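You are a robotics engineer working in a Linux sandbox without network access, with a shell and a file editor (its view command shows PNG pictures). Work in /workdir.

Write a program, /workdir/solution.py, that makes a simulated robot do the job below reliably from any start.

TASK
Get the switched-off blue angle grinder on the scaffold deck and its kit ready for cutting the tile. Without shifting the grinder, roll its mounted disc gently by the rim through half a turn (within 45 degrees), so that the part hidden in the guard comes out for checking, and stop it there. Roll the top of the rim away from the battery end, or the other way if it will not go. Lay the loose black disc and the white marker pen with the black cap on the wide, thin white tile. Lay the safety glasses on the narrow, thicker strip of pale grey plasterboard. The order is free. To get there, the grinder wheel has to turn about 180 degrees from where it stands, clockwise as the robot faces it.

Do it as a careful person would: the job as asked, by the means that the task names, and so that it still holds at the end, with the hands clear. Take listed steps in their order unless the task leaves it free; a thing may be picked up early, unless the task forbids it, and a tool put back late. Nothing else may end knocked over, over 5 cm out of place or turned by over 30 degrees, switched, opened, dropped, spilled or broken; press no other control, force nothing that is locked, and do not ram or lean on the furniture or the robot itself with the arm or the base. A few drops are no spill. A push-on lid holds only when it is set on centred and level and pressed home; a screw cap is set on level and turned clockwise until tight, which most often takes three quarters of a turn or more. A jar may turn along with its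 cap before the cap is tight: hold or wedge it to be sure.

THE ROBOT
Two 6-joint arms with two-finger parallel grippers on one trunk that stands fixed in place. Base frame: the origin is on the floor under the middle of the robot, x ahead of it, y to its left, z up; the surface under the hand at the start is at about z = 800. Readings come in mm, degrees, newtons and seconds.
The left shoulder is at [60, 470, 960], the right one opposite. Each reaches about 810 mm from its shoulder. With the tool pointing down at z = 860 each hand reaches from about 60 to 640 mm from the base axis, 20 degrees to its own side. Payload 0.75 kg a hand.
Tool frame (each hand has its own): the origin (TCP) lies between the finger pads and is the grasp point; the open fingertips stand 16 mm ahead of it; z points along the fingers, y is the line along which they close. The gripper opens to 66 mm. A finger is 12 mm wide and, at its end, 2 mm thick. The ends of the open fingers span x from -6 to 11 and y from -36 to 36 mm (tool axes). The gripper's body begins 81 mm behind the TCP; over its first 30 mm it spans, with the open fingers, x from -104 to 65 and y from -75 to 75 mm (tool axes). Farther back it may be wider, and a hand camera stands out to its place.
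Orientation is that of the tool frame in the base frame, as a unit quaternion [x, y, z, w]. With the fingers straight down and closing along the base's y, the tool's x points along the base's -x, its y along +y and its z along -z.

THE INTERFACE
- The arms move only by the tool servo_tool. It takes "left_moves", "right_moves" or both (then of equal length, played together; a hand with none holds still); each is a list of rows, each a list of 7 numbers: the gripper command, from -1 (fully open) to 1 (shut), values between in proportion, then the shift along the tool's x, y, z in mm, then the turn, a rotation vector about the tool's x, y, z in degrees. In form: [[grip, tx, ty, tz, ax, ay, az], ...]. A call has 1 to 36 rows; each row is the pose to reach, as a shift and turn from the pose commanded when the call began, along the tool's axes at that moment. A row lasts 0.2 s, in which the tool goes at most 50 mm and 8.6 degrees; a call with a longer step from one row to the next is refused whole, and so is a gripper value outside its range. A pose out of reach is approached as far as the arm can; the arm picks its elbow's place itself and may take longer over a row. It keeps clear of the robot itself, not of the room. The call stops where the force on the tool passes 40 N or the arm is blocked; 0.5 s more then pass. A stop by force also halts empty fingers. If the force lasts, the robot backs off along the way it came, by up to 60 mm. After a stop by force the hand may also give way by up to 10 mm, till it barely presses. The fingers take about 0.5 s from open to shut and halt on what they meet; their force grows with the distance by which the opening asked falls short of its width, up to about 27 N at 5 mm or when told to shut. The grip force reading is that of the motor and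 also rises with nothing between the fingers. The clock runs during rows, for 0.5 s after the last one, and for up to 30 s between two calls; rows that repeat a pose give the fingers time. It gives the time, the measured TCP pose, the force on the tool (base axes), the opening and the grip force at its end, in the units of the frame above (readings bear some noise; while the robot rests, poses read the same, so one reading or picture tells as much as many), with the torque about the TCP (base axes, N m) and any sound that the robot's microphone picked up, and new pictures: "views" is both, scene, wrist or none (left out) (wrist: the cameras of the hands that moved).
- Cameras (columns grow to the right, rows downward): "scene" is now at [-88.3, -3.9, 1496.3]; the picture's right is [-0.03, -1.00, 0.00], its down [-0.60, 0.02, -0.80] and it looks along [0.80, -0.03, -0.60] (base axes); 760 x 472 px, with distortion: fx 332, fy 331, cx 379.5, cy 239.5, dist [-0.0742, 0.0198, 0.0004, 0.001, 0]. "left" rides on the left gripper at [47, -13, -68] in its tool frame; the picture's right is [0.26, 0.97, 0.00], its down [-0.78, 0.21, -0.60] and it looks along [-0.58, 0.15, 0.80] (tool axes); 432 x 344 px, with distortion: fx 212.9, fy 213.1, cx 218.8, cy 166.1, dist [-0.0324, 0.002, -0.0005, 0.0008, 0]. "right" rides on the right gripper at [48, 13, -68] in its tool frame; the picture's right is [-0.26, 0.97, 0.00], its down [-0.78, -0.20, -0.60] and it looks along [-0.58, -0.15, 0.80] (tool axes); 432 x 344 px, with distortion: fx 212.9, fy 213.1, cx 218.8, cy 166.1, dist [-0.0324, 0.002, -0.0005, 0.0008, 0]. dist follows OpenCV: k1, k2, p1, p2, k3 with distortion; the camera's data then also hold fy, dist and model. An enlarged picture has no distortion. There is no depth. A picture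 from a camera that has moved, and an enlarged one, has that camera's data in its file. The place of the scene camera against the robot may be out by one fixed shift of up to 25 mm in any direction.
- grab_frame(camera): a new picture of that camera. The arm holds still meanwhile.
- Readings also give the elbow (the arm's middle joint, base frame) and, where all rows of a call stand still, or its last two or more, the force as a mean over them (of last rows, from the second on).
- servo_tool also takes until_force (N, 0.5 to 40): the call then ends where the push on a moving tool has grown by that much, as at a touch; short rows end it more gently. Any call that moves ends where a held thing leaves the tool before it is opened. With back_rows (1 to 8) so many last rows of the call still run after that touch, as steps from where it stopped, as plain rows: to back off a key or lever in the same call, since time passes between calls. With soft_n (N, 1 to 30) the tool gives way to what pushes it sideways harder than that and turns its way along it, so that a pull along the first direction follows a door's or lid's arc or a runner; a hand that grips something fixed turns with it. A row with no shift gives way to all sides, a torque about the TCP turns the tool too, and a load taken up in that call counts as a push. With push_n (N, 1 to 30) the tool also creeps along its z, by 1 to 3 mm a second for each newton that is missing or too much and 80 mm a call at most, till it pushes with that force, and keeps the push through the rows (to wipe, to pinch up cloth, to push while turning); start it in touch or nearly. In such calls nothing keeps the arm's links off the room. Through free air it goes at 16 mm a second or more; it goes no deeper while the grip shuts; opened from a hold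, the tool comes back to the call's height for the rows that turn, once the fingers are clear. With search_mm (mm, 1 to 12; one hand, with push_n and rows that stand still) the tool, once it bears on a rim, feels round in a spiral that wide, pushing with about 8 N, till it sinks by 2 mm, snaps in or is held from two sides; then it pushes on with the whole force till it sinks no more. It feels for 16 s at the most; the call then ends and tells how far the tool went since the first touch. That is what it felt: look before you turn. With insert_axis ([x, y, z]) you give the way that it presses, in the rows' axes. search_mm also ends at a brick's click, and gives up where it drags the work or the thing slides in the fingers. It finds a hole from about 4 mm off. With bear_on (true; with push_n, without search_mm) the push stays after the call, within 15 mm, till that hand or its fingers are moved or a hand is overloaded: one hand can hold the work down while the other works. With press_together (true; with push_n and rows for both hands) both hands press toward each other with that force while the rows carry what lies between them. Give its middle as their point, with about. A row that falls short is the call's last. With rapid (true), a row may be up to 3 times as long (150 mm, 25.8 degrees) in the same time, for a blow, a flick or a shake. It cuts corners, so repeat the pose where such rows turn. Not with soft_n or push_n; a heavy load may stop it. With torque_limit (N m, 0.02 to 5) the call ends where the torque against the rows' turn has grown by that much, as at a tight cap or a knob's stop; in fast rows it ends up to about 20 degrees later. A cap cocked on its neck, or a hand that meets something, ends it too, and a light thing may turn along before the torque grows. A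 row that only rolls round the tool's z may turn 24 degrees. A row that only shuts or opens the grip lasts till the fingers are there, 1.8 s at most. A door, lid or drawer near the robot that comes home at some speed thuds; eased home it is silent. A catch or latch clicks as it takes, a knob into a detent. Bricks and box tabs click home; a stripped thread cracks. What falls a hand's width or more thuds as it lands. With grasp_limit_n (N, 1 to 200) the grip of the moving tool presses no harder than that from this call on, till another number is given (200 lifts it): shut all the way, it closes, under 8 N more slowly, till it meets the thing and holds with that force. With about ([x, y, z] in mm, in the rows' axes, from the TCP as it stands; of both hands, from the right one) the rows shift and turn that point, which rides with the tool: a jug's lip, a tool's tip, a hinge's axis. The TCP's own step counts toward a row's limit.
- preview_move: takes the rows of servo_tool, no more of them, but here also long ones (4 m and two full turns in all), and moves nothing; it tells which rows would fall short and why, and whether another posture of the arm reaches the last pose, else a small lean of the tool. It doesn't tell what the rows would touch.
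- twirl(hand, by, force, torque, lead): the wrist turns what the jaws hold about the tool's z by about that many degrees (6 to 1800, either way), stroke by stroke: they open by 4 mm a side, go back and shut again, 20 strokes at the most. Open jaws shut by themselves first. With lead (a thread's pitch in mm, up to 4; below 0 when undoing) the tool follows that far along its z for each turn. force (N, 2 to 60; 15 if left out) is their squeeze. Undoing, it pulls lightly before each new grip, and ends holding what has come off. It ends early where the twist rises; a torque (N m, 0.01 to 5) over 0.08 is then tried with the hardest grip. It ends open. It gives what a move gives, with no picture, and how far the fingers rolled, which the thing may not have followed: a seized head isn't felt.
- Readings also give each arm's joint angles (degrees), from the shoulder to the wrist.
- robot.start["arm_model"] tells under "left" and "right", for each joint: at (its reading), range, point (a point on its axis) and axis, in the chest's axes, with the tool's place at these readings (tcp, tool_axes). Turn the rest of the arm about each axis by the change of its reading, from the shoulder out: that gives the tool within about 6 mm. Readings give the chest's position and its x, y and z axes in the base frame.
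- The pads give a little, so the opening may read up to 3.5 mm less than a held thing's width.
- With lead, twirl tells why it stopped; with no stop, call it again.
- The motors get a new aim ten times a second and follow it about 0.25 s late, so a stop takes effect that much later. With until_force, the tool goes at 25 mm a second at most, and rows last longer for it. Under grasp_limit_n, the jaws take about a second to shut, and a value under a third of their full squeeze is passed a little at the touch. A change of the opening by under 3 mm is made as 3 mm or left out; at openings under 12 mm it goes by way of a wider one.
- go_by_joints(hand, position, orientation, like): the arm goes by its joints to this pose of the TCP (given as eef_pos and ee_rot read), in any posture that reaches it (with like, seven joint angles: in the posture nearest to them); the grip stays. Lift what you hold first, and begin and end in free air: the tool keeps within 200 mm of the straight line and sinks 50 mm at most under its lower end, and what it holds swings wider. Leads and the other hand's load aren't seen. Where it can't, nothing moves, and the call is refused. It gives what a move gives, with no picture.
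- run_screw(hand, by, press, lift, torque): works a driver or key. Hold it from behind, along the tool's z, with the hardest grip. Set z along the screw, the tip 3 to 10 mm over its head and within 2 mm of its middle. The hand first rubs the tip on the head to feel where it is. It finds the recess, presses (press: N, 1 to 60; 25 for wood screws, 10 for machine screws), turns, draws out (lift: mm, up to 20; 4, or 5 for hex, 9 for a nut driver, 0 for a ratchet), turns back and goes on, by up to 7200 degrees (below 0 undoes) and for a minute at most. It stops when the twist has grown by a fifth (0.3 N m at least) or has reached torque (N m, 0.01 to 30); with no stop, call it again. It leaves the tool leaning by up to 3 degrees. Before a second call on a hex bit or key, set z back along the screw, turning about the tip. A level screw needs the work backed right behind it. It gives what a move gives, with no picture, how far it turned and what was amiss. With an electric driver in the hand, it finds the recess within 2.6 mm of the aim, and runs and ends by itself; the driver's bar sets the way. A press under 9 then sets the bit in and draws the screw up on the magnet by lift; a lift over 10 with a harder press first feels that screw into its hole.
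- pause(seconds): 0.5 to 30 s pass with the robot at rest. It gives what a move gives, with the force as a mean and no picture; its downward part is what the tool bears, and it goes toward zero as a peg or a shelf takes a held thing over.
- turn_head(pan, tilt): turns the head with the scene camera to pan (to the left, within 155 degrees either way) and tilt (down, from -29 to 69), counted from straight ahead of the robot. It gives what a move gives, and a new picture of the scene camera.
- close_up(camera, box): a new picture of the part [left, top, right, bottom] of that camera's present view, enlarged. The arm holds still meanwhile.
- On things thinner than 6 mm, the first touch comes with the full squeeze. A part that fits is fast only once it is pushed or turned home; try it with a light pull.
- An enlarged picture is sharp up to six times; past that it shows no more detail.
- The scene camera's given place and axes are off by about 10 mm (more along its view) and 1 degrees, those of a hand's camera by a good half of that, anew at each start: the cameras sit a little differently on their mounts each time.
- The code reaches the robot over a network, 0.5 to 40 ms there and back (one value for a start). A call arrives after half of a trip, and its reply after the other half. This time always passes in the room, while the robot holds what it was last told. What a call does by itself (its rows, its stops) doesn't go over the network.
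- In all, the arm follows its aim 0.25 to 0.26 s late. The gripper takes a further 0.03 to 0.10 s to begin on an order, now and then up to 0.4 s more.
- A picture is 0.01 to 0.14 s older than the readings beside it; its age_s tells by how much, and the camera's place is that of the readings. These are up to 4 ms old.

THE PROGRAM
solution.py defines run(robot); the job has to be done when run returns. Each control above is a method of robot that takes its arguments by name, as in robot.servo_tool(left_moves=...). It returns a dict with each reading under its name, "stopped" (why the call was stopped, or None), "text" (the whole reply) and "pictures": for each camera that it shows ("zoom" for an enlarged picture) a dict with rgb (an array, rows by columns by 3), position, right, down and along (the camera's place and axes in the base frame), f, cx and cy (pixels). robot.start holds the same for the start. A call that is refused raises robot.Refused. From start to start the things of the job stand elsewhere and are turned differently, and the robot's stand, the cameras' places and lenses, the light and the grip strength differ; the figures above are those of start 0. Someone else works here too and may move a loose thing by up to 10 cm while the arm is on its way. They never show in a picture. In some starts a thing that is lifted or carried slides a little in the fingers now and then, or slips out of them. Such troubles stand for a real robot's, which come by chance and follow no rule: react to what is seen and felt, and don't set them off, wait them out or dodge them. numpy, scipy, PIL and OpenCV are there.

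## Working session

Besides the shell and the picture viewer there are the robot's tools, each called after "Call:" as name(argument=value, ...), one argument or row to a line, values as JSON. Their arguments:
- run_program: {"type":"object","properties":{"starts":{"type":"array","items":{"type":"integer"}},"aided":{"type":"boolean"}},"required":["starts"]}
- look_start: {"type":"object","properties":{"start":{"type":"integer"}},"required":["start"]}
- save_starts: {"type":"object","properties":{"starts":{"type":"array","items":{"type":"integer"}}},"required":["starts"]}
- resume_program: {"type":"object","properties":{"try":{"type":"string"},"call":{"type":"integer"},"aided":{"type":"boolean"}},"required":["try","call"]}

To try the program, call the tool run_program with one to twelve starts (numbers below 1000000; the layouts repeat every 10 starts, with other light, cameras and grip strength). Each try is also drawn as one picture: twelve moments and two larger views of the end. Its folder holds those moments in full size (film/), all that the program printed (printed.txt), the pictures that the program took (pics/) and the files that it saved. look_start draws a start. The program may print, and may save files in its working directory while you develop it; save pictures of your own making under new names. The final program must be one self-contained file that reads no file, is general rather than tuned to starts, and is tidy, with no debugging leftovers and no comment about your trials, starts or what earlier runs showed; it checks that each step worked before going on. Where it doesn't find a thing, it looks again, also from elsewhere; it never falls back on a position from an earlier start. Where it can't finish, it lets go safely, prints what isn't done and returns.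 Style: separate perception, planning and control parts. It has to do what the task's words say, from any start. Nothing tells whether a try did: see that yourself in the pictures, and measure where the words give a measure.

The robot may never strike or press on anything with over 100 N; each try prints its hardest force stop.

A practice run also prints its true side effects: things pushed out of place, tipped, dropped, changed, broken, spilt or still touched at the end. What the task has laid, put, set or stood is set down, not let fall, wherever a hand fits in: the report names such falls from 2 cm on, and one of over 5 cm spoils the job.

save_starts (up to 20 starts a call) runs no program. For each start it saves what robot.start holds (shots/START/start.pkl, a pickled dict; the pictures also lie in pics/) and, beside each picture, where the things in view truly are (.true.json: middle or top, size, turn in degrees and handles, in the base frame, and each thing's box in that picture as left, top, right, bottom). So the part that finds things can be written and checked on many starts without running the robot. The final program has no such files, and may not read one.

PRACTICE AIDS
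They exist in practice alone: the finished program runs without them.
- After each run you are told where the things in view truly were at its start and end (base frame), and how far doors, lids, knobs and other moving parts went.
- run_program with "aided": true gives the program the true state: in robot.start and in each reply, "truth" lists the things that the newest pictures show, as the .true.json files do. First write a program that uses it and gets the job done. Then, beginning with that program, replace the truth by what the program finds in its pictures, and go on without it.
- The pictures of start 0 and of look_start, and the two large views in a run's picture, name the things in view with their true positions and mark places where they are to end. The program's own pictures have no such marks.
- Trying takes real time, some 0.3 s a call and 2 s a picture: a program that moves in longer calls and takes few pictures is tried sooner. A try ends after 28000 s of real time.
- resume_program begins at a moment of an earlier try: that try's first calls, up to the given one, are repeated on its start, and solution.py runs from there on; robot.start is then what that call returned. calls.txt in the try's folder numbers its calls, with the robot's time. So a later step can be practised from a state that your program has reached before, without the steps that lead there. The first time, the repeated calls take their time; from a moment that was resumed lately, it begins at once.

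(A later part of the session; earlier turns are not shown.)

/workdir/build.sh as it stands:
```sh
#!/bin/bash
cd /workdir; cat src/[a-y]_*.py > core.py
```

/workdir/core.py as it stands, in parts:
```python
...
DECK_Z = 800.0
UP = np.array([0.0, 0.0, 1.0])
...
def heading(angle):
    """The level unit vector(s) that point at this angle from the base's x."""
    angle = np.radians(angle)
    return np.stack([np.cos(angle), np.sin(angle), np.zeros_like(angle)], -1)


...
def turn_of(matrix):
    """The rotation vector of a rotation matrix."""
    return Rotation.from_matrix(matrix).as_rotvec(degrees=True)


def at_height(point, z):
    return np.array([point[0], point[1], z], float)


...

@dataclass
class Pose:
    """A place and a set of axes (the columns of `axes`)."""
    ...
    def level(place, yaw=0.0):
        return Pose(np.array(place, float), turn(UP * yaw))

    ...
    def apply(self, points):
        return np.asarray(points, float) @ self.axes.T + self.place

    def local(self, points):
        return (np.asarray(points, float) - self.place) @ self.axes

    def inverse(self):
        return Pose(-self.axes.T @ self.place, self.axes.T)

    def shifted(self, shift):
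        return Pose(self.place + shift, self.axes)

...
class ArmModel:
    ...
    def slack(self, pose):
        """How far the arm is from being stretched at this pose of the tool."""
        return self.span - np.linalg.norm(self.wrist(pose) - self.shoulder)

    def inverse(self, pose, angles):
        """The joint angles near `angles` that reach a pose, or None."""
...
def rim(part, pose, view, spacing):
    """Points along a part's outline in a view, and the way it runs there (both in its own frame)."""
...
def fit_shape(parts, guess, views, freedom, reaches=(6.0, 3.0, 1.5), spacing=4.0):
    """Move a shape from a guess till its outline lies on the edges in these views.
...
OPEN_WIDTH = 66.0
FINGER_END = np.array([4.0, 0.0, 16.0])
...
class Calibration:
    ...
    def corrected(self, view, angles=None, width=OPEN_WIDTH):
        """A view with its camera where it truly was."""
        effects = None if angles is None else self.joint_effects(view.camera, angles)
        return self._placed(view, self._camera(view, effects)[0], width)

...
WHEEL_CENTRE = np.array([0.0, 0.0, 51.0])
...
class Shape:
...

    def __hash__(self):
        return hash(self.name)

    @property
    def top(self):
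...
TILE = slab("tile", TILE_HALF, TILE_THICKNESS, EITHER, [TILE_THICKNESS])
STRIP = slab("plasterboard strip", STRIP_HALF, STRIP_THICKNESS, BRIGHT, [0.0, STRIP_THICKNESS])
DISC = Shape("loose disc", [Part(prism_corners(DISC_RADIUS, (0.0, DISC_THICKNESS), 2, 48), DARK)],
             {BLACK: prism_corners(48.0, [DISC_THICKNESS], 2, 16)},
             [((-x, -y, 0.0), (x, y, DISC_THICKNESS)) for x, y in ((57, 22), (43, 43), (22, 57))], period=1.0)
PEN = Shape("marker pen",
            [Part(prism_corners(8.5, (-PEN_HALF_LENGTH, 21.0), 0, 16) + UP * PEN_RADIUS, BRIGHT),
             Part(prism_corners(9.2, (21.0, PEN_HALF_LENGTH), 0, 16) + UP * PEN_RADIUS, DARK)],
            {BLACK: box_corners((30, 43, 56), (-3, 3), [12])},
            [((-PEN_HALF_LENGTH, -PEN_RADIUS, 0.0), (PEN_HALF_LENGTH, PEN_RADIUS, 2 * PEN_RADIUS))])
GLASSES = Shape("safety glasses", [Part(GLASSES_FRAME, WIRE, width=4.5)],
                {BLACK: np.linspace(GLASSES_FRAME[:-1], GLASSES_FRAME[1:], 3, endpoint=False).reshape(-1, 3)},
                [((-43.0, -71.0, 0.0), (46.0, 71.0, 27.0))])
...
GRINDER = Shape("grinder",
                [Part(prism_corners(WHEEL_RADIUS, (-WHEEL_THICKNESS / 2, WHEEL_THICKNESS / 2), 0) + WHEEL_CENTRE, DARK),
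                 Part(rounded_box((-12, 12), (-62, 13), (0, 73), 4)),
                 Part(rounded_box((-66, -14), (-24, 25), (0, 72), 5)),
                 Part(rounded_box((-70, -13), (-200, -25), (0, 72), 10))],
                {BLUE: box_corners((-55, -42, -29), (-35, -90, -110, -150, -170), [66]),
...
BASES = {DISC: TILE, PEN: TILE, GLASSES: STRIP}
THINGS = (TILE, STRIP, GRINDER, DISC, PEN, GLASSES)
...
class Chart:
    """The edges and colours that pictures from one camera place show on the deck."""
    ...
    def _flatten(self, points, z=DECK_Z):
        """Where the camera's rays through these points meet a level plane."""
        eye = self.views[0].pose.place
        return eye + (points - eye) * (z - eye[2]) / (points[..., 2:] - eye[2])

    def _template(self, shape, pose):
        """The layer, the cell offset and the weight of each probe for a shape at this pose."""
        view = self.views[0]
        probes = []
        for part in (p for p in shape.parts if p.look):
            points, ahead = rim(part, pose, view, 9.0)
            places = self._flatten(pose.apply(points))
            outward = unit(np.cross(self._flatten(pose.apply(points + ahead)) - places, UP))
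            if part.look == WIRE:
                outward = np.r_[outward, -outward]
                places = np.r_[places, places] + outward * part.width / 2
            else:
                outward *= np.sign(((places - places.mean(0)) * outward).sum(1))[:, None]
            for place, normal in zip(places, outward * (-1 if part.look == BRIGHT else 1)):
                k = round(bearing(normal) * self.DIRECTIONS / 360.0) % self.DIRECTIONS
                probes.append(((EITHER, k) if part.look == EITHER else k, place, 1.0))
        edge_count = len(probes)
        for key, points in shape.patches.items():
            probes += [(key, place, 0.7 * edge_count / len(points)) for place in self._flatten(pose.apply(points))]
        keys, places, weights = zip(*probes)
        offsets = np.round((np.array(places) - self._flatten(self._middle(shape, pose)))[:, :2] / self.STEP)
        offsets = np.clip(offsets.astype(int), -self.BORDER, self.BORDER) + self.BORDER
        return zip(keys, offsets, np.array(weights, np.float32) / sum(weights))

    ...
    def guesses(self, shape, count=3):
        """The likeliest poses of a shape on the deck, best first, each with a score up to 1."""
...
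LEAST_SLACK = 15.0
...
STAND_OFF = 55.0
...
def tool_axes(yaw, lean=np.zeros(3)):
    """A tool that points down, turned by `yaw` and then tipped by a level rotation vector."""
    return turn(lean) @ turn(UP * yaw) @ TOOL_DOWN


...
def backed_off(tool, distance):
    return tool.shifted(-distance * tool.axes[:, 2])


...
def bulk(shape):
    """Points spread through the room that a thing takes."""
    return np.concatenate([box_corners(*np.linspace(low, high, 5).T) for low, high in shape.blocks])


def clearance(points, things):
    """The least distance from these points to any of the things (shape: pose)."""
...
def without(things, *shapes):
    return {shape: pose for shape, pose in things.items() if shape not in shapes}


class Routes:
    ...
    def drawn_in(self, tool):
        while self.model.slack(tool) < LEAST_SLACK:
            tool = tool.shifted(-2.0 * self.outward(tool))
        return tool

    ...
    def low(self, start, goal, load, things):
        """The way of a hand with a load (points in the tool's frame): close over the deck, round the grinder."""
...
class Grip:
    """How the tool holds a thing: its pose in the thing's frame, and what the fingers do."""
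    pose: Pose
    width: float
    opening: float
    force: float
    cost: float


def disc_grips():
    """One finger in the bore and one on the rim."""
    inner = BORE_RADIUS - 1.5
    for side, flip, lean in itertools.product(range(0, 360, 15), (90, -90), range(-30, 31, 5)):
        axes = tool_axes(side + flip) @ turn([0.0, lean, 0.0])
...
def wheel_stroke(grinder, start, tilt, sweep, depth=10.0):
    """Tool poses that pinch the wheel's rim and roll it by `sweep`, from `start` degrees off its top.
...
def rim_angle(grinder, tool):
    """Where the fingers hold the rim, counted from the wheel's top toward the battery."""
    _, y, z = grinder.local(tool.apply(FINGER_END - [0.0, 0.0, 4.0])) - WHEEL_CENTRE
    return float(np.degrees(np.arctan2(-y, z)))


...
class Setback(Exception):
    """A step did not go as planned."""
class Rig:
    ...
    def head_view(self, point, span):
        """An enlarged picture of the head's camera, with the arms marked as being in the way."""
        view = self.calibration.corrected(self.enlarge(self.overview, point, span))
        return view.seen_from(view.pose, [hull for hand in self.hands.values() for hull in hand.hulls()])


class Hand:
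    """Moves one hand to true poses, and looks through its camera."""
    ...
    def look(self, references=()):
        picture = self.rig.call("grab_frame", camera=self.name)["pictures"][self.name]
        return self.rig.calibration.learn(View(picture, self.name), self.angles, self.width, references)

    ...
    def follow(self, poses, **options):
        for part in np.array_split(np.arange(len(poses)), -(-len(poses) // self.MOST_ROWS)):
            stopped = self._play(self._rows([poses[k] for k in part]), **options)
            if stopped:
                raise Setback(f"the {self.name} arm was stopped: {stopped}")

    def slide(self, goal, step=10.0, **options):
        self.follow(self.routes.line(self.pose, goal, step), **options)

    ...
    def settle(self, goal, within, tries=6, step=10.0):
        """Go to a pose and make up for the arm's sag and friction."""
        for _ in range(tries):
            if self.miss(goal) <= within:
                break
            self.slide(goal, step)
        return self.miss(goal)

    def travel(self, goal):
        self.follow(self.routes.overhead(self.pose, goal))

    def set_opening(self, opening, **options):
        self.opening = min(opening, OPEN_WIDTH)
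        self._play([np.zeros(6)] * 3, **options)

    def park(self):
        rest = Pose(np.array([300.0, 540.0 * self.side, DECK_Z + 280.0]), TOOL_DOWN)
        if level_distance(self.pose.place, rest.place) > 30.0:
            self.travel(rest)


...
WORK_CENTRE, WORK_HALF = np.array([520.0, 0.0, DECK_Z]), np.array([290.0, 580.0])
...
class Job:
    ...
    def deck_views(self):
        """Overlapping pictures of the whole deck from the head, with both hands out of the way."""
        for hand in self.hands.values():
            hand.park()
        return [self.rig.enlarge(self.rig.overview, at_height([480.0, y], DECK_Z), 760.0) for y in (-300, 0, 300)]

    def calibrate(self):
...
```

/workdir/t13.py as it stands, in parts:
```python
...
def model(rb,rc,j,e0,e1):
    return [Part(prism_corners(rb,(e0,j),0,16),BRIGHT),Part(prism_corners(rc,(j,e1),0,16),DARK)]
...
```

Call:
run_program(
  starts=[0,3,5,6,9],
  aided=true,
)

```text
start 0: the program crashed; ended at 80 s after 41 calls; force stops 0; side effects: none; picture: runs/007_start0/film.png
truly, at the start (base frame, mm): grinder wheel middle [485.0, -198.0, 851.0], turned to -0.0 degrees (shut 0.0, open 360.0); grinding disc middle [572.0, -327.0, 803.0], turned 30.0 degrees; wall tile middle [426.0, -17.0, 803.0], turned 87.0 degrees; marker pen middle [646.0, -134.0, 809.0], turned 36.0 degrees; safety glasses middle [366.0, 325.0, 813.0], turned 83.0 degrees; plasterboard strip middle [673.0, 128.0, 810.0], turned -122.0 degrees; angle grinder switch middle [394.0, -298.0, 877.0], turned to -0.0 degrees (shut 0.0, open 60.0); angle grinder middle [396.0, -317.0, 836.0], turned 67.0 degrees; battery pack middle [336.0, -423.0, 845.0], turned 67.0 degrees; steel square middle [660.0, 36.0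, 802.0], turned -22.0 degrees; pack A catch middle [316.0, -472.0, 844.0], turned to -0.0 degrees (shut 0.0, open 28.0)
truly, at the end (base frame, mm): grinder wheel middle [485.0, -198.0, 851.0], turned to -0.0 degrees (shut 0.0, open 360.0); grinding disc middle [572.0, -327.0, 803.0], turned 30.0 degrees; wall tile middle [426.0, -17.0, 803.0], turned 87.0 degrees; marker pen middle [646.0, -134.0, 809.0], turned 36.0 degrees; safety glasses middle [366.0, 325.0, 813.0], turned 83.0 degrees; plasterboard strip middle [673.0, 128.0, 810.0], turned -122.0 degrees; pack A catch middle [316.0, -472.0, 844.0], turned to -0.0 degrees (shut 0.0, open 28.0); battery pack middle [336.0, -423.0, 845.0], turned 67.0 degrees; angle grinder switch middle [394.0, -298.0, 877.0], turned to -0.0 degrees (shut 0.0, open 60.0); angle grinder middle [396.0, -317.0, 836.0], turned 67.0 degrees; cordless screwdriver chuck middle [596.0, 578.0, 824.0], turned to -0.0 degrees (shut 0.0, open 360.0); long stud offcut middle [514.0, 763.0, 815.0], turned -89.0 degrees; screwdriver direction switch middle [668.0, 531.0, 855.0], turned to -0.0 degrees (shut 0.0, open 60.0)
truly, parts that move: grinder wheel turns from 0 (shut) to 360 (open) degrees: -0 at the start, -0 to -0 on the way, -0 at the end; angle grinder switch turns from 0 (shut) to 60 (open) degrees: -0 at the start, -0 to -0 on the way, -0 at the end; pack A catch turns from 0 (shut) to 28 (open) degrees: -0 at the start, -0 to -0 on the way, -0 at the end; cordless screwdriver chuck turns from 0 (shut) to 360 (open) degrees: -0 at the start, -0 to -0 on the way, -0 at the end; screwdriver direction switch turns from 0 (shut) to 60 (open) degrees: -0 at the start, -0 to -0 on the way, -0 at the end
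t 79.0 129 fingers {'left': array([ 0.2, -0.4,  0. ]), 'right': array([1. , 0. , 1.2])}
48/0.3 53/0.4 54/0.4 31/0.9 25/1.2 17/1.2 10/1.7 13/0.8 12/0.5 28/0.8 27/1.1 21/1.0 20/1.1 14/0.9 5/1.2 5/1.4 14/0.5 13/0.6 14/0.6
Traceback (most recent call last):
  File "solution.py", line 1298, in run
    pickle.dump(dict(C=C,T=T,overview=j.rig.overview,start={k:v for k,v in robot.start.items()}),open('cal.pkl','wb'))
    ~~~~~~~~~~~^^^^^^^^^^^^^^^^^^^^^^^^^^^^^^^^^^^^^^^^^^^^^^^^^^^^^^^^^^^^^^^^^^^^^^^^^^^^^^^^^^^^^^^^^^^^^^^^^^^^^^^
_pickle.PicklingError: Can't pickle <class '<run_path>.Calibration'>: import of module '<run_path>' failed

start 3: the program crashed; ended at 80 s after 41 calls; force stops 0; side effects: none; picture: runs/007_start3/film.png
truly, at the start (base frame, mm): grinder wheel middle [485.0, -198.0, 851.0], turned to -0.0 degrees (shut 0.0, open 360.0); grinding disc middle [572.0, -327.0, 803.0], turned 30.0 degrees; wall tile middle [407.0, -32.0, 803.0], turned 95.0 degrees; marker pen middle [626.0, -63.0, 809.0], turned -155.0 degrees; safety glasses middle [464.0, 259.0, 813.0], turned -45.0 degrees; plasterboard strip middle [673.0, 128.0, 810.0], turned -122.0 degrees; angle grinder switch middle [394.0, -298.0, 877.0], turned to -0.0 degrees (shut 0.0, open 60.0); angle grinder middle [396.0, -317.0, 836.0], turned 67.0 degrees; battery pack middle [336.0, -423.0, 845.0], turned 67.0 degrees; steel square middle [660.0, 36.0, 802.0], turned -22.0 degrees; pack A catch middle [316.0, -472.0, 844.0], turned to -0.0 degrees (shut 0.0, open 28.0)
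truly, at the end (base frame, mm): grinder wheel middle [485.0, -198.0, 851.0], turned to -0.0 degrees (shut 0.0, open 360.0); grinding disc middle [572.0, -327.0, 803.0], turned 30.0 degrees; wall tile middle [407.0, -32.0, 803.0], turned 95.0 degrees; marker pen middle [626.0, -63.0, 809.0], turned -155.0 degrees; safety glasses middle [464.0, 259.0, 813.0], turned -45.0 degrees; plasterboard strip middle [673.0, 128.0, 810.0], turned -122.0 degrees; pack A catch middle [316.0, -472.0, 844.0], turned to -0.0 degrees (shut 0.0, open 28.0); battery pack middle [336.0, -423.0, 845.0], turned 67.0 degrees; angle grinder switch middle [394.0, -298.0, 877.0], turned to -0.0 degrees (shut 0.0, open 60.0); angle grinder middle [396.0, -317.0, 836.0], turned 67.0 degrees; cordless screwdriver chuck middle [596.0, 578.0, 824.0], turned to -0.0 degrees (shut 0.0, open 360.0); long stud offcut middle [514.0, 763.0, 815.0], turned -89.0 degrees; screwdriver direction switch middle [668.0, 531.0, 855.0], turned to -0.0 degrees (shut 0.0, open 60.0)
truly, parts that move: grinder wheel turns from 0 (shut) to 360 (open) degrees: -0 at the start, -0 to -0 on the way, -0 at the end; angle grinder switch turns from 0 (shut) to 60 (open) degrees: -0 at the start, -0 to -0 on the way, -0 at the end; pack A catch turns from 0 (shut) to 28 (open) degrees: -0 at the start, -0 to -0 on the way, -0 at the end; cordless screwdriver chuck turns from 0 (shut) to 360 (open) degrees: -0 at the start, -0 to -0 on the way, -0 at the end; screwdriver direction switch turns from 0 (shut) to 60 (open) degrees: -0 at the start, -0 to -0 on the way, -0 at the end
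t 79.1 134 fingers {'left': array([ 0.6,  0. , -0. ]), 'right': array([ 1.1, -0.2,  0.4])}
52/0.1 47/0.4 52/0.3 27/0.6 28/0.8 17/1.4 11/1.7 13/1.0 11/0.4 26/0.5 21/0.8 21/0.5 18/0.9 15/0.9 9/1.5 7/1.0 17/0.9 14/0.6 14/0.4
Traceback (most recent call last):
  File "solution.py", line 1298, in run
    pickle.dump(dict(C=C,T=T,overview=j.rig.overview,start={k:v for k,v in robot.start.items()}),open('cal.pkl','wb'))
    ~~~~~~~~~~~^^^^^^^^^^^^^^^^^^^^^^^^^^^^^^^^^^^^^^^^^^^^^^^^^^^^^^^^^^^^^^^^^^^^^^^^^^^^^^^^^^^^^^^^^^^^^^^^^^^^^^^
_pickle.PicklingError: Can't pickle <class '<run_path>.Calibration'>: import of module '<run_path>' failed

start 5: the program crashed; ended at 81 s after 41 calls; force stops 0; side effects: none; picture: runs/007_start5/film.png
truly, at the start (base frame, mm): grinder wheel middle [485.0, -148.0, 851.0], turned to -0.0 degrees (shut 0.0, open 360.0); grinding disc middle [572.0, -277.0, 803.0], turned 30.0 degrees; wall tile middle [412.0, 116.0, 803.0], turned -85.0 degrees; marker pen middle [647.0, -111.0, 809.0], turned 37.0 degrees; safety glasses middle [417.0, 320.0, 813.0], turned 124.0 degrees; plasterboard strip middle [673.0, 178.0, 810.0], turned -122.0 degrees; angle grinder switch middle [394.0, -248.0, 877.0], turned to -0.0 degrees (shut 0.0, open 60.0); angle grinder middle [396.0, -267.0, 836.0], turned 67.0 degrees; battery pack middle [336.0, -373.0, 845.0], turned 67.0 degrees; pack A catch middle [316.0, -422.0, 844.0], turned to -0.0 degrees (shut 0.0, open 28.0); steel square middle [660.0, 86.0, 802.0], turned -22.0 degrees
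truly, at the end (base frame, mm): grinder wheel middle [485.0, -148.0, 851.0], turned to -0.0 degrees (shut 0.0, open 360.0); grinding disc middle [572.0, -277.0, 803.0], turned 30.0 degrees; wall tile middle [412.0, 116.0, 803.0], turned -85.0 degrees; marker pen middle [647.0, -111.0, 809.0], turned 37.0 degrees; safety glasses middle [417.0, 320.0, 813.0], turned 124.0 degrees; plasterboard strip middle [673.0, 178.0, 810.0], turned -122.0 degrees; pack A catch middle [316.0, -422.0, 844.0], turned to -0.0 degrees (shut 0.0, open 28.0); battery pack middle [336.0, -373.0, 845.0], turned 67.0 degrees; angle grinder switch middle [394.0, -248.0, 877.0], turned to -0.0 degrees (shut 0.0, open 60.0); cordless screwdriver chuck middle [596.0, 628.0, 824.0], turned to -0.0 degrees (shut 0.0, open 360.0); angle grinder middle [396.0, -267.0, 836.0], turned 67.0 degrees; long stud offcut middle [514.0, 813.0, 815.0], turned -89.0 degrees; screwdriver direction switch middle [668.0, 581.0, 855.0], turned to -0.0 degrees (shut 0.0, open 60.0)
truly, parts that move: grinder wheel turns from 0 (shut) to 360 (open) degrees: -0 at the start, -0 to -0 on the way, -0 at the end; angle grinder switch turns from 0 (shut) to 60 (open) degrees: -0 at the start, -0 to -0 on the way, -0 at the end; pack A catch turns from 0 (shut) to 28 (open) degrees: -0 at the start, -0 to -0 on the way, -0 at the end; cordless screwdriver chuck turns from 0 (shut) to 360 (open) degrees: -0 at the start, -0 to -0 on the way, -0 at the end; screwdriver direction switch turns from 0 (shut) to 60 (open) degrees: -0 at the start, -0 to -0 on the way, -0 at the end
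t 80.2 136 fingers {'left': array([ 0.3, -0.3, -1.3]), 'right': array([-1.2,  1.5, -0.4])}
54/0.2 52/0.3 53/0.3 25/0.9 18/0.7 15/0.6 9/0.7 12/1.3 14/0.6 24/0.6 20/0.9 25/0.6 18/0.6 12/1.0 9/1.5 14/1.1 12/0.6 18/0.7 17/0.3
Traceback (most recent call last):
  File "solution.py", line 1298, in run
    pickle.dump(dict(C=C,T=T,overview=j.rig.overview,start={k:v for k,v in robot.start.items()}),open('cal.pkl','wb'))
    ~~~~~~~~~~~^^^^^^^^^^^^^^^^^^^^^^^^^^^^^^^^^^^^^^^^^^^^^^^^^^^^^^^^^^^^^^^^^^^^^^^^^^^^^^^^^^^^^^^^^^^^^^^^^^^^^^^
_pickle.PicklingError: Can't pickle <class '<run_path>.Calibration'>: import of module '<run_path>' failed

start 6: the program crashed; ended at 82 s after 42 calls; force stops 0; side effects: none; picture: runs/007_start6/film.png
truly, at the start (base frame, mm): grinder wheel middle [435.0, -98.0, 851.0], turned to -0.0 degrees (shut 0.0, open 360.0); grinding disc middle [522.0, -227.0, 803.0], turned 30.0 degrees; wall tile middle [354.0, 133.0, 803.0], turned -95.0 degrees; marker pen middle [574.0, 23.0, 809.0], turned 43.0 degrees; safety glasses middle [362.0, 343.0, 813.0], turned -54.0 degrees; plasterboard strip middle [623.0, 228.0, 810.0], turned -122.0 degrees; angle grinder switch middle [344.0, -198.0, 877.0], turned to -0.0 degrees (shut 0.0, open 60.0); angle grinder middle [346.0, -217.0, 836.0], turned 67.0 degrees; steel square middle [610.0, 136.0, 802.0], turned -22.0 degrees; battery pack middle [286.0, -323.0, 845.0], turned 67.0 degrees; pack A catch middle [266.0, -372.0, 844.0], turned to -0.0 degrees (shut 0.0, open 28.0)
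truly, at the end (base frame, mm): grinder wheel middle [435.0, -98.0, 851.0], turned to -0.0 degrees (shut 0.0, open 360.0); grinding disc middle [522.0, -227.0, 803.0], turned 30.0 degrees; wall tile middle [354.0, 133.0, 803.0], turned -95.0 degrees; marker pen middle [574.0, 23.0, 809.0], turned 43.0 degrees; safety glasses middle [362.0, 343.0, 813.0], turned -54.0 degrees; plasterboard strip middle [623.0, 228.0, 810.0], turned -122.0 degrees; pack A catch middle [266.0, -372.0, 844.0], turned to -0.0 degrees (shut 0.0, open 28.0); battery pack middle [286.0, -323.0, 845.0], turned 67.0 degrees; cordless screwdriver chuck middle [546.0, 678.0, 824.0], turned to -0.0 degrees (shut 0.0, open 360.0); angle grinder switch middle [344.0, -198.0, 877.0], turned to -0.0 degrees (shut 0.0, open 60.0); screwdriver direction switch middle [618.0, 631.0, 855.0], turned to -0.0 degrees (shut 0.0, open 60.0); carpenter pencil middle [630.0, -500.0, 803.0], turned 0.0 degrees; cordless screwdriver middle [644.0, 643.0, 824.0], turned 144.0 degrees; angle grinder middle [346.0, -217.0, 836.0], turned 67.0 degrees; long stud offcut middle [464.0, 863.0, 815.0], turned -89.0 degrees
truly, parts that move: grinder wheel turns from 0 (shut) to 360 (open) degrees: -0 at the start, -0 to -0 on the way, -0 at the end; angle grinder switch turns from 0 (shut) to 60 (open) degrees: -0 at the start, -0 to -0 on the way, -0 at the end; pack A catch turns from 0 (shut) to 28 (open) degrees: -0 at the start, -0 to -0 on the way, -0 at the end; cordless screwdriver chuck turns from 0 (shut) to 360 (open) degrees: -0 at the start, -0 to -0 on the way, -0 at the end; screwdriver direction switch turns from 0 (shut) to 60 (open) degrees: -0 at the start, -0 to -0 on the way, -0 at the end
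t 80.9 126 fingers {'left': array([ 0.9,  0.1, -1.9]), 'right': array([-0.3,  1.6, -0.1])}
57/0.2 50/0.4 54/0.4 23/0.7 17/1.5 17/1.6 10/1.8 12/2.0 6/1.1 21/0.8 24/1.0 26/1.0 14/1.6 13/1.1 14/1.2 12/0.6 13/0.5 25/0.6 26/0.9
Traceback (most recent call last):
  File "solution.py", line 1298, in run
    pickle.dump(dict(C=C,T=T,overview=j.rig.overview,start={k:v for k,v in robot.start.items()}),open('cal.pkl','wb'))
    ~~~~~~~~~~~^^^^^^^^^^^^^^^^^^^^^^^^^^^^^^^^^^^^^^^^^^^^^^^^^^^^^^^^^^^^^^^^^^^^^^^^^^^^^^^^^^^^^^^^^^^^^^^^^^^^^^^
_pickle.PicklingError: Can't pickle <class '<run_path>.Calibration'>: import of module '<run_path>' failed

start 9: the program crashed; ended at 80 s after 41 calls; force stops 0; side effects: none; picture: runs/007_start9/film.png
truly, at the start (base frame, mm): grinder wheel middle [435.0, -148.0, 851.0], turned to -0.0 degrees (shut 0.0, open 360.0); grinding disc middle [522.0, -277.0, 803.0], turned 30.0 degrees; wall tile middle [369.0, 81.0, 803.0], turned -105.0 degrees; marker pen middle [619.0, -55.0, 809.0], turned 152.0 degrees; safety glasses middle [373.0, 295.0, 813.0], turned 137.0 degrees; plasterboard strip middle [623.0, 178.0, 810.0], turned -122.0 degrees; angle grinder switch middle [344.0, -248.0, 877.0], turned to -0.0 degrees (shut 0.0, open 60.0); angle grinder middle [346.0, -267.0, 836.0], turned 67.0 degrees; battery pack middle [286.0, -373.0, 845.0], turned 67.0 degrees; pack A catch middle [266.0, -422.0, 844.0], turned to -0.0 degrees (shut 0.0, open 28.0); steel square middle [610.0, 86.0, 802.0], turned -22.0 degrees; tape measure middle [655.0, -304.0, 818.0], turned -40.0 degrees
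truly, at the end (base frame, mm): grinder wheel middle [435.0, -148.0, 851.0], turned to -0.0 degrees (shut 0.0, open 360.0); grinding disc middle [522.0, -277.0, 803.0], turned 30.0 degrees; wall tile middle [369.0, 81.0, 803.0], turned -105.0 degrees; marker pen middle [619.0, -55.0, 809.0], turned 152.0 degrees; safety glasses middle [373.0, 295.0, 813.0], turned 137.0 degrees; plasterboard strip middle [623.0, 178.0, 810.0], turned -122.0 degrees; pack A catch middle [266.0, -422.0, 844.0], turned to -0.0 degrees (shut 0.0, open 28.0); battery pack middle [286.0, -373.0, 845.0], turned 67.0 degrees; angle grinder switch middle [344.0, -248.0, 877.0], turned to -0.0 degrees (shut 0.0, open 60.0); cordless screwdriver chuck middle [546.0, 628.0, 824.0], turned to -0.0 degrees (shut 0.0, open 360.0); angle grinder middle [346.0, -267.0, 836.0], turned 67.0 degrees; screwdriver direction switch middle [618.0, 581.0, 855.0], turned to -0.0 degrees (shut 0.0, open 60.0); long stud offcut middle [464.0, 813.0, 815.0], turned -89.0 degrees; carpenter pencil middle [630.0, -550.0, 803.0], turned 0.0 degrees; cordless screwdriver middle [644.0, 593.0, 824.0], turned 144.0 degrees
truly, parts that move: grinder wheel turns from 0 (shut) to 360 (open) degrees: -0 at the start, -0 to -0 on the way, -0 at the end; angle grinder switch turns from 0 (shut) to 60 (open) degrees: -0 at the start, -0 to -0 on the way, -0 at the end; pack A catch turns from 0 (shut) to 28 (open) degrees: -0 at the start, -0 to -0 on the way, -0 at the end; cordless screwdriver chuck turns from 0 (shut) to 360 (open) degrees: -0 at the start, -0 to -0 on the way, -0 at the end; screwdriver direction switch turns from 0 (shut) to 60 (open) degrees: -0 at the start, -0 to -0 on the way, -0 at the end
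t 79.4 131 fingers {'left': array([ 0.4,  0.5, -1.9]), 'right': array([-0.8,  0.8, -0.5])}
56/0.2 55/0.3 56/0.3 20/0.5 14/0.9 16/0.8 5/0.7 16/1.1 7/0.4 24/0.5 25/0.6 27/0.4 12/1.2 13/1.7 12/1.4 11/1.3 12/0.8 19/0.5 21/0.6
Traceback (most recent call last):
  File "solution.py", line 1298, in run
    pickle.dump(dict(C=C,T=T,overview=j.rig.overview,start={k:v for k,v in robot.start.items()}),open('cal.pkl','wb'))
    ~~~~~~~~~~~^^^^^^^^^^^^^^^^^^^^^^^^^^^^^^^^^^^^^^^^^^^^^^^^^^^^^^^^^^^^^^^^^^^^^^^^^^^^^^^^^^^^^^^^^^^^^^^^^^^^^^^
_pickle.PicklingError: Can't pickle <class '<run_path>.Calibration'>: import of module '<run_path>' failed
```

```bash
cd /workdir && export OMP_NUM_THREADS=1 && cat >> src/i_job.py <<'E'

    def floor_under(self, shape, place):
        """The height of what a thing at this place would lie on."""
        if shape in BASES:
            for base in (TILE, STRIP):
                if base in self.things and clearance(at_height(place, self.things[base].place[2])[None], {base: self.things[base]}) == 0:
                    return self.things[base].place[2] + base.top
        return DECK_Z

    def search(self, shape, chart):
        """Find a thing anywhere on a chart."""
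        fits = []
        for score, guess in chart.guesses(shape):
            guess = guess.shifted(chart.lifted(guess.place, self.floor_under(shape, guess.place)))
            fit = fit_shape(shape.parts, guess, chart.views, np.r_[0.01, 0.01, 4.0, 8.0, 8.0, 0.1])
            fits.append((fit.support + score, fit))
        merit, fit = max(fits, key=lambda entry: entry[0])
        return fit.pose if merit > 1.3 else None

    def survey(self, shapes=THINGS):
        views = [self.rig.calibration.corrected(view) for view in self.deck_views()]
        chart = Chart(views, WORK_CENTRE, WORK_HALF)
        for shape in shapes:
            pose = self.search(shape, chart)
            if pose is None:
                self.things.pop(shape, None)
            else:
                self.things[shape] = pose

    def refine(self, shape, views, rise=1.0):
        """Sharpen a thing's pose from close pictures; False if it is not where it was."""
        fit = fit_shape(shape.parts, self.things[shape], views, np.r_[0.01, 0.01, 3.0, 6.0, 6.0, rise])
        if fit.support < 0.6:
            return False
        self.things[shape] = Pose.level(fit.pose.place, fit.pose.yaw)
        return True

    def pick(self, plan):
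        hand, shape, grip = self.hands[plan.hand], plan.shape, plan.grip
        hand.set_opening(OPEN_WIDTH)
        hand.travel(backed_off(self.things[shape] @ grip.pose, STAND_OFF))
        for back in (STAND_OFF, 30.0):
            hand.settle(backed_off(self.things[shape] @ grip.pose, back), 4.0, 2)
            if not self.refine(shape, [hand.look()], 0.1):
                raise Setback(f"the {shape.name} is not where it was")
        hand.set_opening(grip.opening)
        grasp = self.things[shape] @ grip.pose
        hand.settle(backed_off(grasp, 15.0), 1.2, 4, 4.0)
        hand.settle(grasp, 0.8, 4, 3.0)
        hand.set_opening(0.0, grasp_limit_n=grip.force)
        if not grip.holds(hand.width):
            raise Setback(f"the {shape.name} is not between the fingers")
        return self.things[shape].inverse() @ hand.pose

    def carry(self, plan, hold):
        hand, shape = self.hands[plan.hand], plan.shape
        goal = self.things[BASES[shape]] @ plan.rest @ hold
        way = hand.routes.low(hand.pose, goal, hold.local(bulk(shape)), without(self.things, shape))
        if way is None:
            raise Setback(f"there is no way for the {shape.name}")
        hand.follow(way)
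        if not plan.grip.holds(hand.width):
            raise Setback(f"the {shape.name} has slipped")

    def set_down(self, plan, hold):
        hand, shape = self.hands[plan.hand], plan.shape
        goal = self.things[BASES[shape]] @ plan.rest @ hold
        hand.settle(goal.shifted(UP * 12.0), 2.0, 3, 5.0)
        hand.settle(goal.shifted(UP * 0.5), 1.0, 3, 3.0)
        hand.set_opening(plan.grip.width + 10.0)
        hand.slide(backed_off(hand.pose, STAND_OFF), 8.0)

    def pinch_and_roll(self, hand, start, sweep):
        """One stroke on the wheel; returns how far the fingers took the rim."""
        grinder = self.things[GRINDER]
        for tilt in range(-18, 10, 3):
            first = tilt + max(-sweep, 0.0)
            arc = wheel_stroke(grinder, start, first, sweep)
            if all(hand.model.slack(backed_off(tool, 25.0)) > LEAST_SLACK + 5.0 for tool in arc):
                break
        hand.slide(backed_off(arc[0], 25.0), 15.0)
        hand.set_opening(22.0)
        hand.settle(backed_off(arc[0], 14.0), 1.0, 4, 4.0)
        hand.settle(arc[0], 0.8, 4, 3.0)
        hand.set_opening(0.0, grasp_limit_n=6.0)
        before = rim_angle(grinder, hand.pose)
        for part in np.array_split(np.arange(1, len(arc)), 3):
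            hand.follow([arc[k] for k in part])
        rolled = rim_angle(grinder, hand.pose) - before
        hand.set_opening(22.0)
        hand.slide(backed_off(hand.pose, 30.0), 8.0)
        return rolled

    def study_wheel(self, hand):
        views = []
        for yaw in (0.0, 45.0, 90.0):
            grinder = self.things[GRINDER]
            tool = grinder @ Pose(WHEEL_CENTRE + UP * 95.0 - 25.0 * heading(yaw), tool_axes(yaw))
            hand.travel(hand.routes.drawn_in(tool))
            views.append(hand.look())
        return self.refine(GRINDER, views, 2.0)
E
python3 - <<'E'
s=open('/workdir/src/f_find.py').read()
s=s.replace('''    def _template(''','''    def lifted(self, place, z):
        """The shift that takes a place along the camera's ray to another height."""
        return self._flatten(place, z) - place

    def _template(''')
open('/workdir/src/f_find.py','w').write(s)
s=open('/workdir/src/g_plan.py').read()
s=s.replace('''    force: float
    cost: float

''','''    force: float
    cost: float

    def holds(self, reading):
        """Whether this reading of the opening tells of the thing between the fingers."""
        return max(self.width - 6.0, 0.7) < reading < self.width + 5.0

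''',1)
open('/workdir/src/g_plan.py','w').write(s)
E
./build.sh
cat > harness.py <<'E'
"""dev only: logging wrappers"""
import pickle, time, json, core
from core import *
np.set_printoptions(suppress=True,precision=1,linewidth=190)
NAMES={TILE:'wall tile',STRIP:'plasterboard strip',GRINDER:'grinder wheel',DISC:'grinding disc',PEN:'marker pen',GLASSES:'safety glasses'}
LOG=None
def log(*a):
    global LOG
    if LOG is None: LOG=open('log.txt','a')
    print(*a,file=LOG,flush=True)
class Rec:
    def __init__(s,robot,n=0):
        s.r=robot; s.start=robot.start; s.Refused=robot.Refused; s.n=n; s.truth={t['name']:t for t in robot.start.get('truth',[])}; s.calls=[]
    def __getattr__(s,name):
        def f(**kw):
            r=getattr(s.r,name)(**kw); s.n+=1
            s.truth.update({t['name']:t for t in r.get('truth',None) or []})
            s.calls.append((name,kw,r))
            return r
        return f
def save(job,name):
    r=job.rig.robot; job.rig.robot=None
    pickle.dump((job,r.n,r.truth),open(name+'.pkl','wb')); job.rig.robot=r
    log('saved',name,'at call',r.n)
def load(f,robot=None):
    job,n,truth=pickle.load(open(f,'rb'))
    job.things={[t for t in THINGS if t.name==k.name][0]:v for k,v in job.things.items()}
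    job.truth=truth
    if robot is not None:
        job.rig.robot=Rec(robot,n); job.rig.robot.truth=truth
    return job
def spy():
    play=Hand._play
    def _play(self,rows,**o):
        st=play(self,rows,**o); R=self.rig.readings; p=self.pose
        g=getattr(self,'_goal',None); self._goal=None
        e='' if g is None else 'err %s %s'%(p.apply(FINGER_END)-g.apply(FINGER_END),turn_of(p.axes@g.axes.T))
        log(' #%d %s n%d tip'%(self.rig.robot.n,self.name[0],len(rows)),p.apply(FINGER_END),e,'F',np.array(R[self.name+'_wrist_force']).round(0),'w',self.width,R[self.name+'_gripper_force'],'slack %d'%self.model.slack(p),st or '')
        return st
    Hand._play=_play
    rows=Hand._rows
    def _rows(self,poses):
        self._goal=poses[-1]; return rows(self,poses)
    Hand._rows=_rows
    fs=core.fit_shape
    def fit(parts,guess,views,*a,**k):
        f=fs(parts,guess,views,*a,**k)
        n=[t.name for t in THINGS if t.parts is parts]
        log('   fit',n,[v.camera[0] for v in views],guess.place,round(guess.yaw),'->',f.pose.place,round(f.pose.yaw,1),'sup %.2f n%d'%(f.support,f.count))
        return f
    core.fit_shape=fit
def compare(job):
    for sh,p in job.things.items():
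        t=job.rig.robot.truth.get(NAMES[sh])
        if t: log(sh.name,p.place,round(p.yaw,1),'true',t['centre'],t.get('yaw'),'d',(p.place-t['centre'])[:2])
E
python3 - <<'E'
s=open('/workdir/src/e_shapes.py').read()
s=s.replace('''@dataclass
class Shape:''','''@dataclass(eq=False)
class Shape:''').replace('''    def __hash__(self):
        return hash(self.name)

''','')
open('/workdir/src/e_shapes.py','w').write(s)
E
./build.sh
cat > solution.py <<'E'
import sys; sys.path.insert(0,'/workdir')
from harness import *
def run(robot):
    spy(); j=Job(Rec(robot)); j.calibrate(); j.survey(); compare(j)
    h=j.hands['right']; h.set_opening(66); save(j,'cal')
    j.study_wheel(h); compare(j); save(j,'wheel')
    def state(tag):
        v=j.rig.head_view(j.things[GRINDER].apply(WHEEL_CENTRE),150); T=j.rig.robot.truth
        log(tag,'wheel',T['grinder wheel']['now'],T['grinder wheel']['centre'],T['angle grinder']['yaw'])
    for start,sweep in [(14,-30)]+[(-20,36)]*5:
        r=j.pinch_and_roll(h,start,sweep); h.look(); state('rolled %.1f'%r)
    h.park(); state('end')
E
```

```text
(no output)
```

Call:
run_program(
  starts=[5],
  aided=true,
)

```text
start 5: the program ran to its end; ended at 225 s after 158 calls; force stops 0; side effects: none; picture: runs/008_start5/film.png
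truly, at the start (base frame, mm): grinder wheel middle [485.0, -148.0, 851.0], turned to -0.0 degrees (shut 0.0, open 360.0); grinding disc middle [572.0, -277.0, 803.0], turned 30.0 degrees; wall tile middle [412.0, 116.0, 803.0], turned -85.0 degrees; marker pen middle [647.0, -111.0, 809.0], turned 37.0 degrees; safety glasses middle [417.0, 320.0, 813.0], turned 124.0 degrees; plasterboard strip middle [673.0, 178.0, 810.0], turned -122.0 degrees; angle grinder switch middle [394.0, -248.0, 877.0], turned to -0.0 degrees (shut 0.0, open 60.0); angle grinder middle [396.0, -267.0, 836.0], turned 67.0 degrees; battery pack middle [336.0, -373.0, 845.0], turned 67.0 degrees; pack A catch middle [316.0, -422.0, 844.0], turned to -0.0 degrees (shut 0.0, open 28.0); steel square middle [660.0, 86.0, 802.0], turned -22.0 degrees
truly, at the end (base frame, mm): grinder wheel middle [488.0, -149.0, 851.0], turned to 142.0 degrees (shut 0.0, open 360.0); grinding disc middle [572.0, -277.0, 803.0], turned 30.0 degrees; wall tile middle [412.0, 116.0, 803.0], turned -85.0 degrees; marker pen middle [647.0, -111.0, 809.0], turned 37.0 degrees; safety glasses middle [417.0, 320.0, 813.0], turned 124.0 degrees; plasterboard strip middle [673.0, 178.0, 810.0], turned -122.0 degrees; pack A catch middle [316.0, -421.0, 844.0], turned to -0.0 degrees (shut 0.0, open 28.0); battery pack middle [337.0, -373.0, 845.0], turned 66.0 degrees; angle grinder switch middle [397.0, -249.0, 877.0], turned to -0.0 degrees (shut 0.0, open 60.0); cordless screwdriver chuck middle [596.0, 628.0, 824.0], turned to -0.0 degrees (shut 0.0, open 360.0); angle grinder middle [398.0, -268.0, 836.0], turned 66.0 degrees; long stud offcut middle [514.0, 813.0, 815.0], turned -89.0 degrees; screwdriver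 direction switch middle [668.0, 581.0, 855.0], turned to -0.0 degrees (shut 0.0, open 60.0)
truly, parts that move: grinder wheel turns from 0 (shut) to 360 (open) degrees: -0 at the start, -30.1 to 142 on the way, 142 at the end; angle grinder switch turns from 0 (shut) to 60 (open) degrees: -0 at the start, -0 to -0 on the way, -0 at the end; pack A catch turns from 0 (shut) to 28 (open) degrees: -0 at the start, -0 to -0 on the way, -0 at the end; cordless screwdriver chuck turns from 0 (shut) to 360 (open) degrees: -0 at the start, -0 to -0 on the way, -0 at the end; screwdriver direction switch turns from 0 (shut) to 60 (open) degrees: -0 at the start, -0 to -0 on the way, -0 at the end
```

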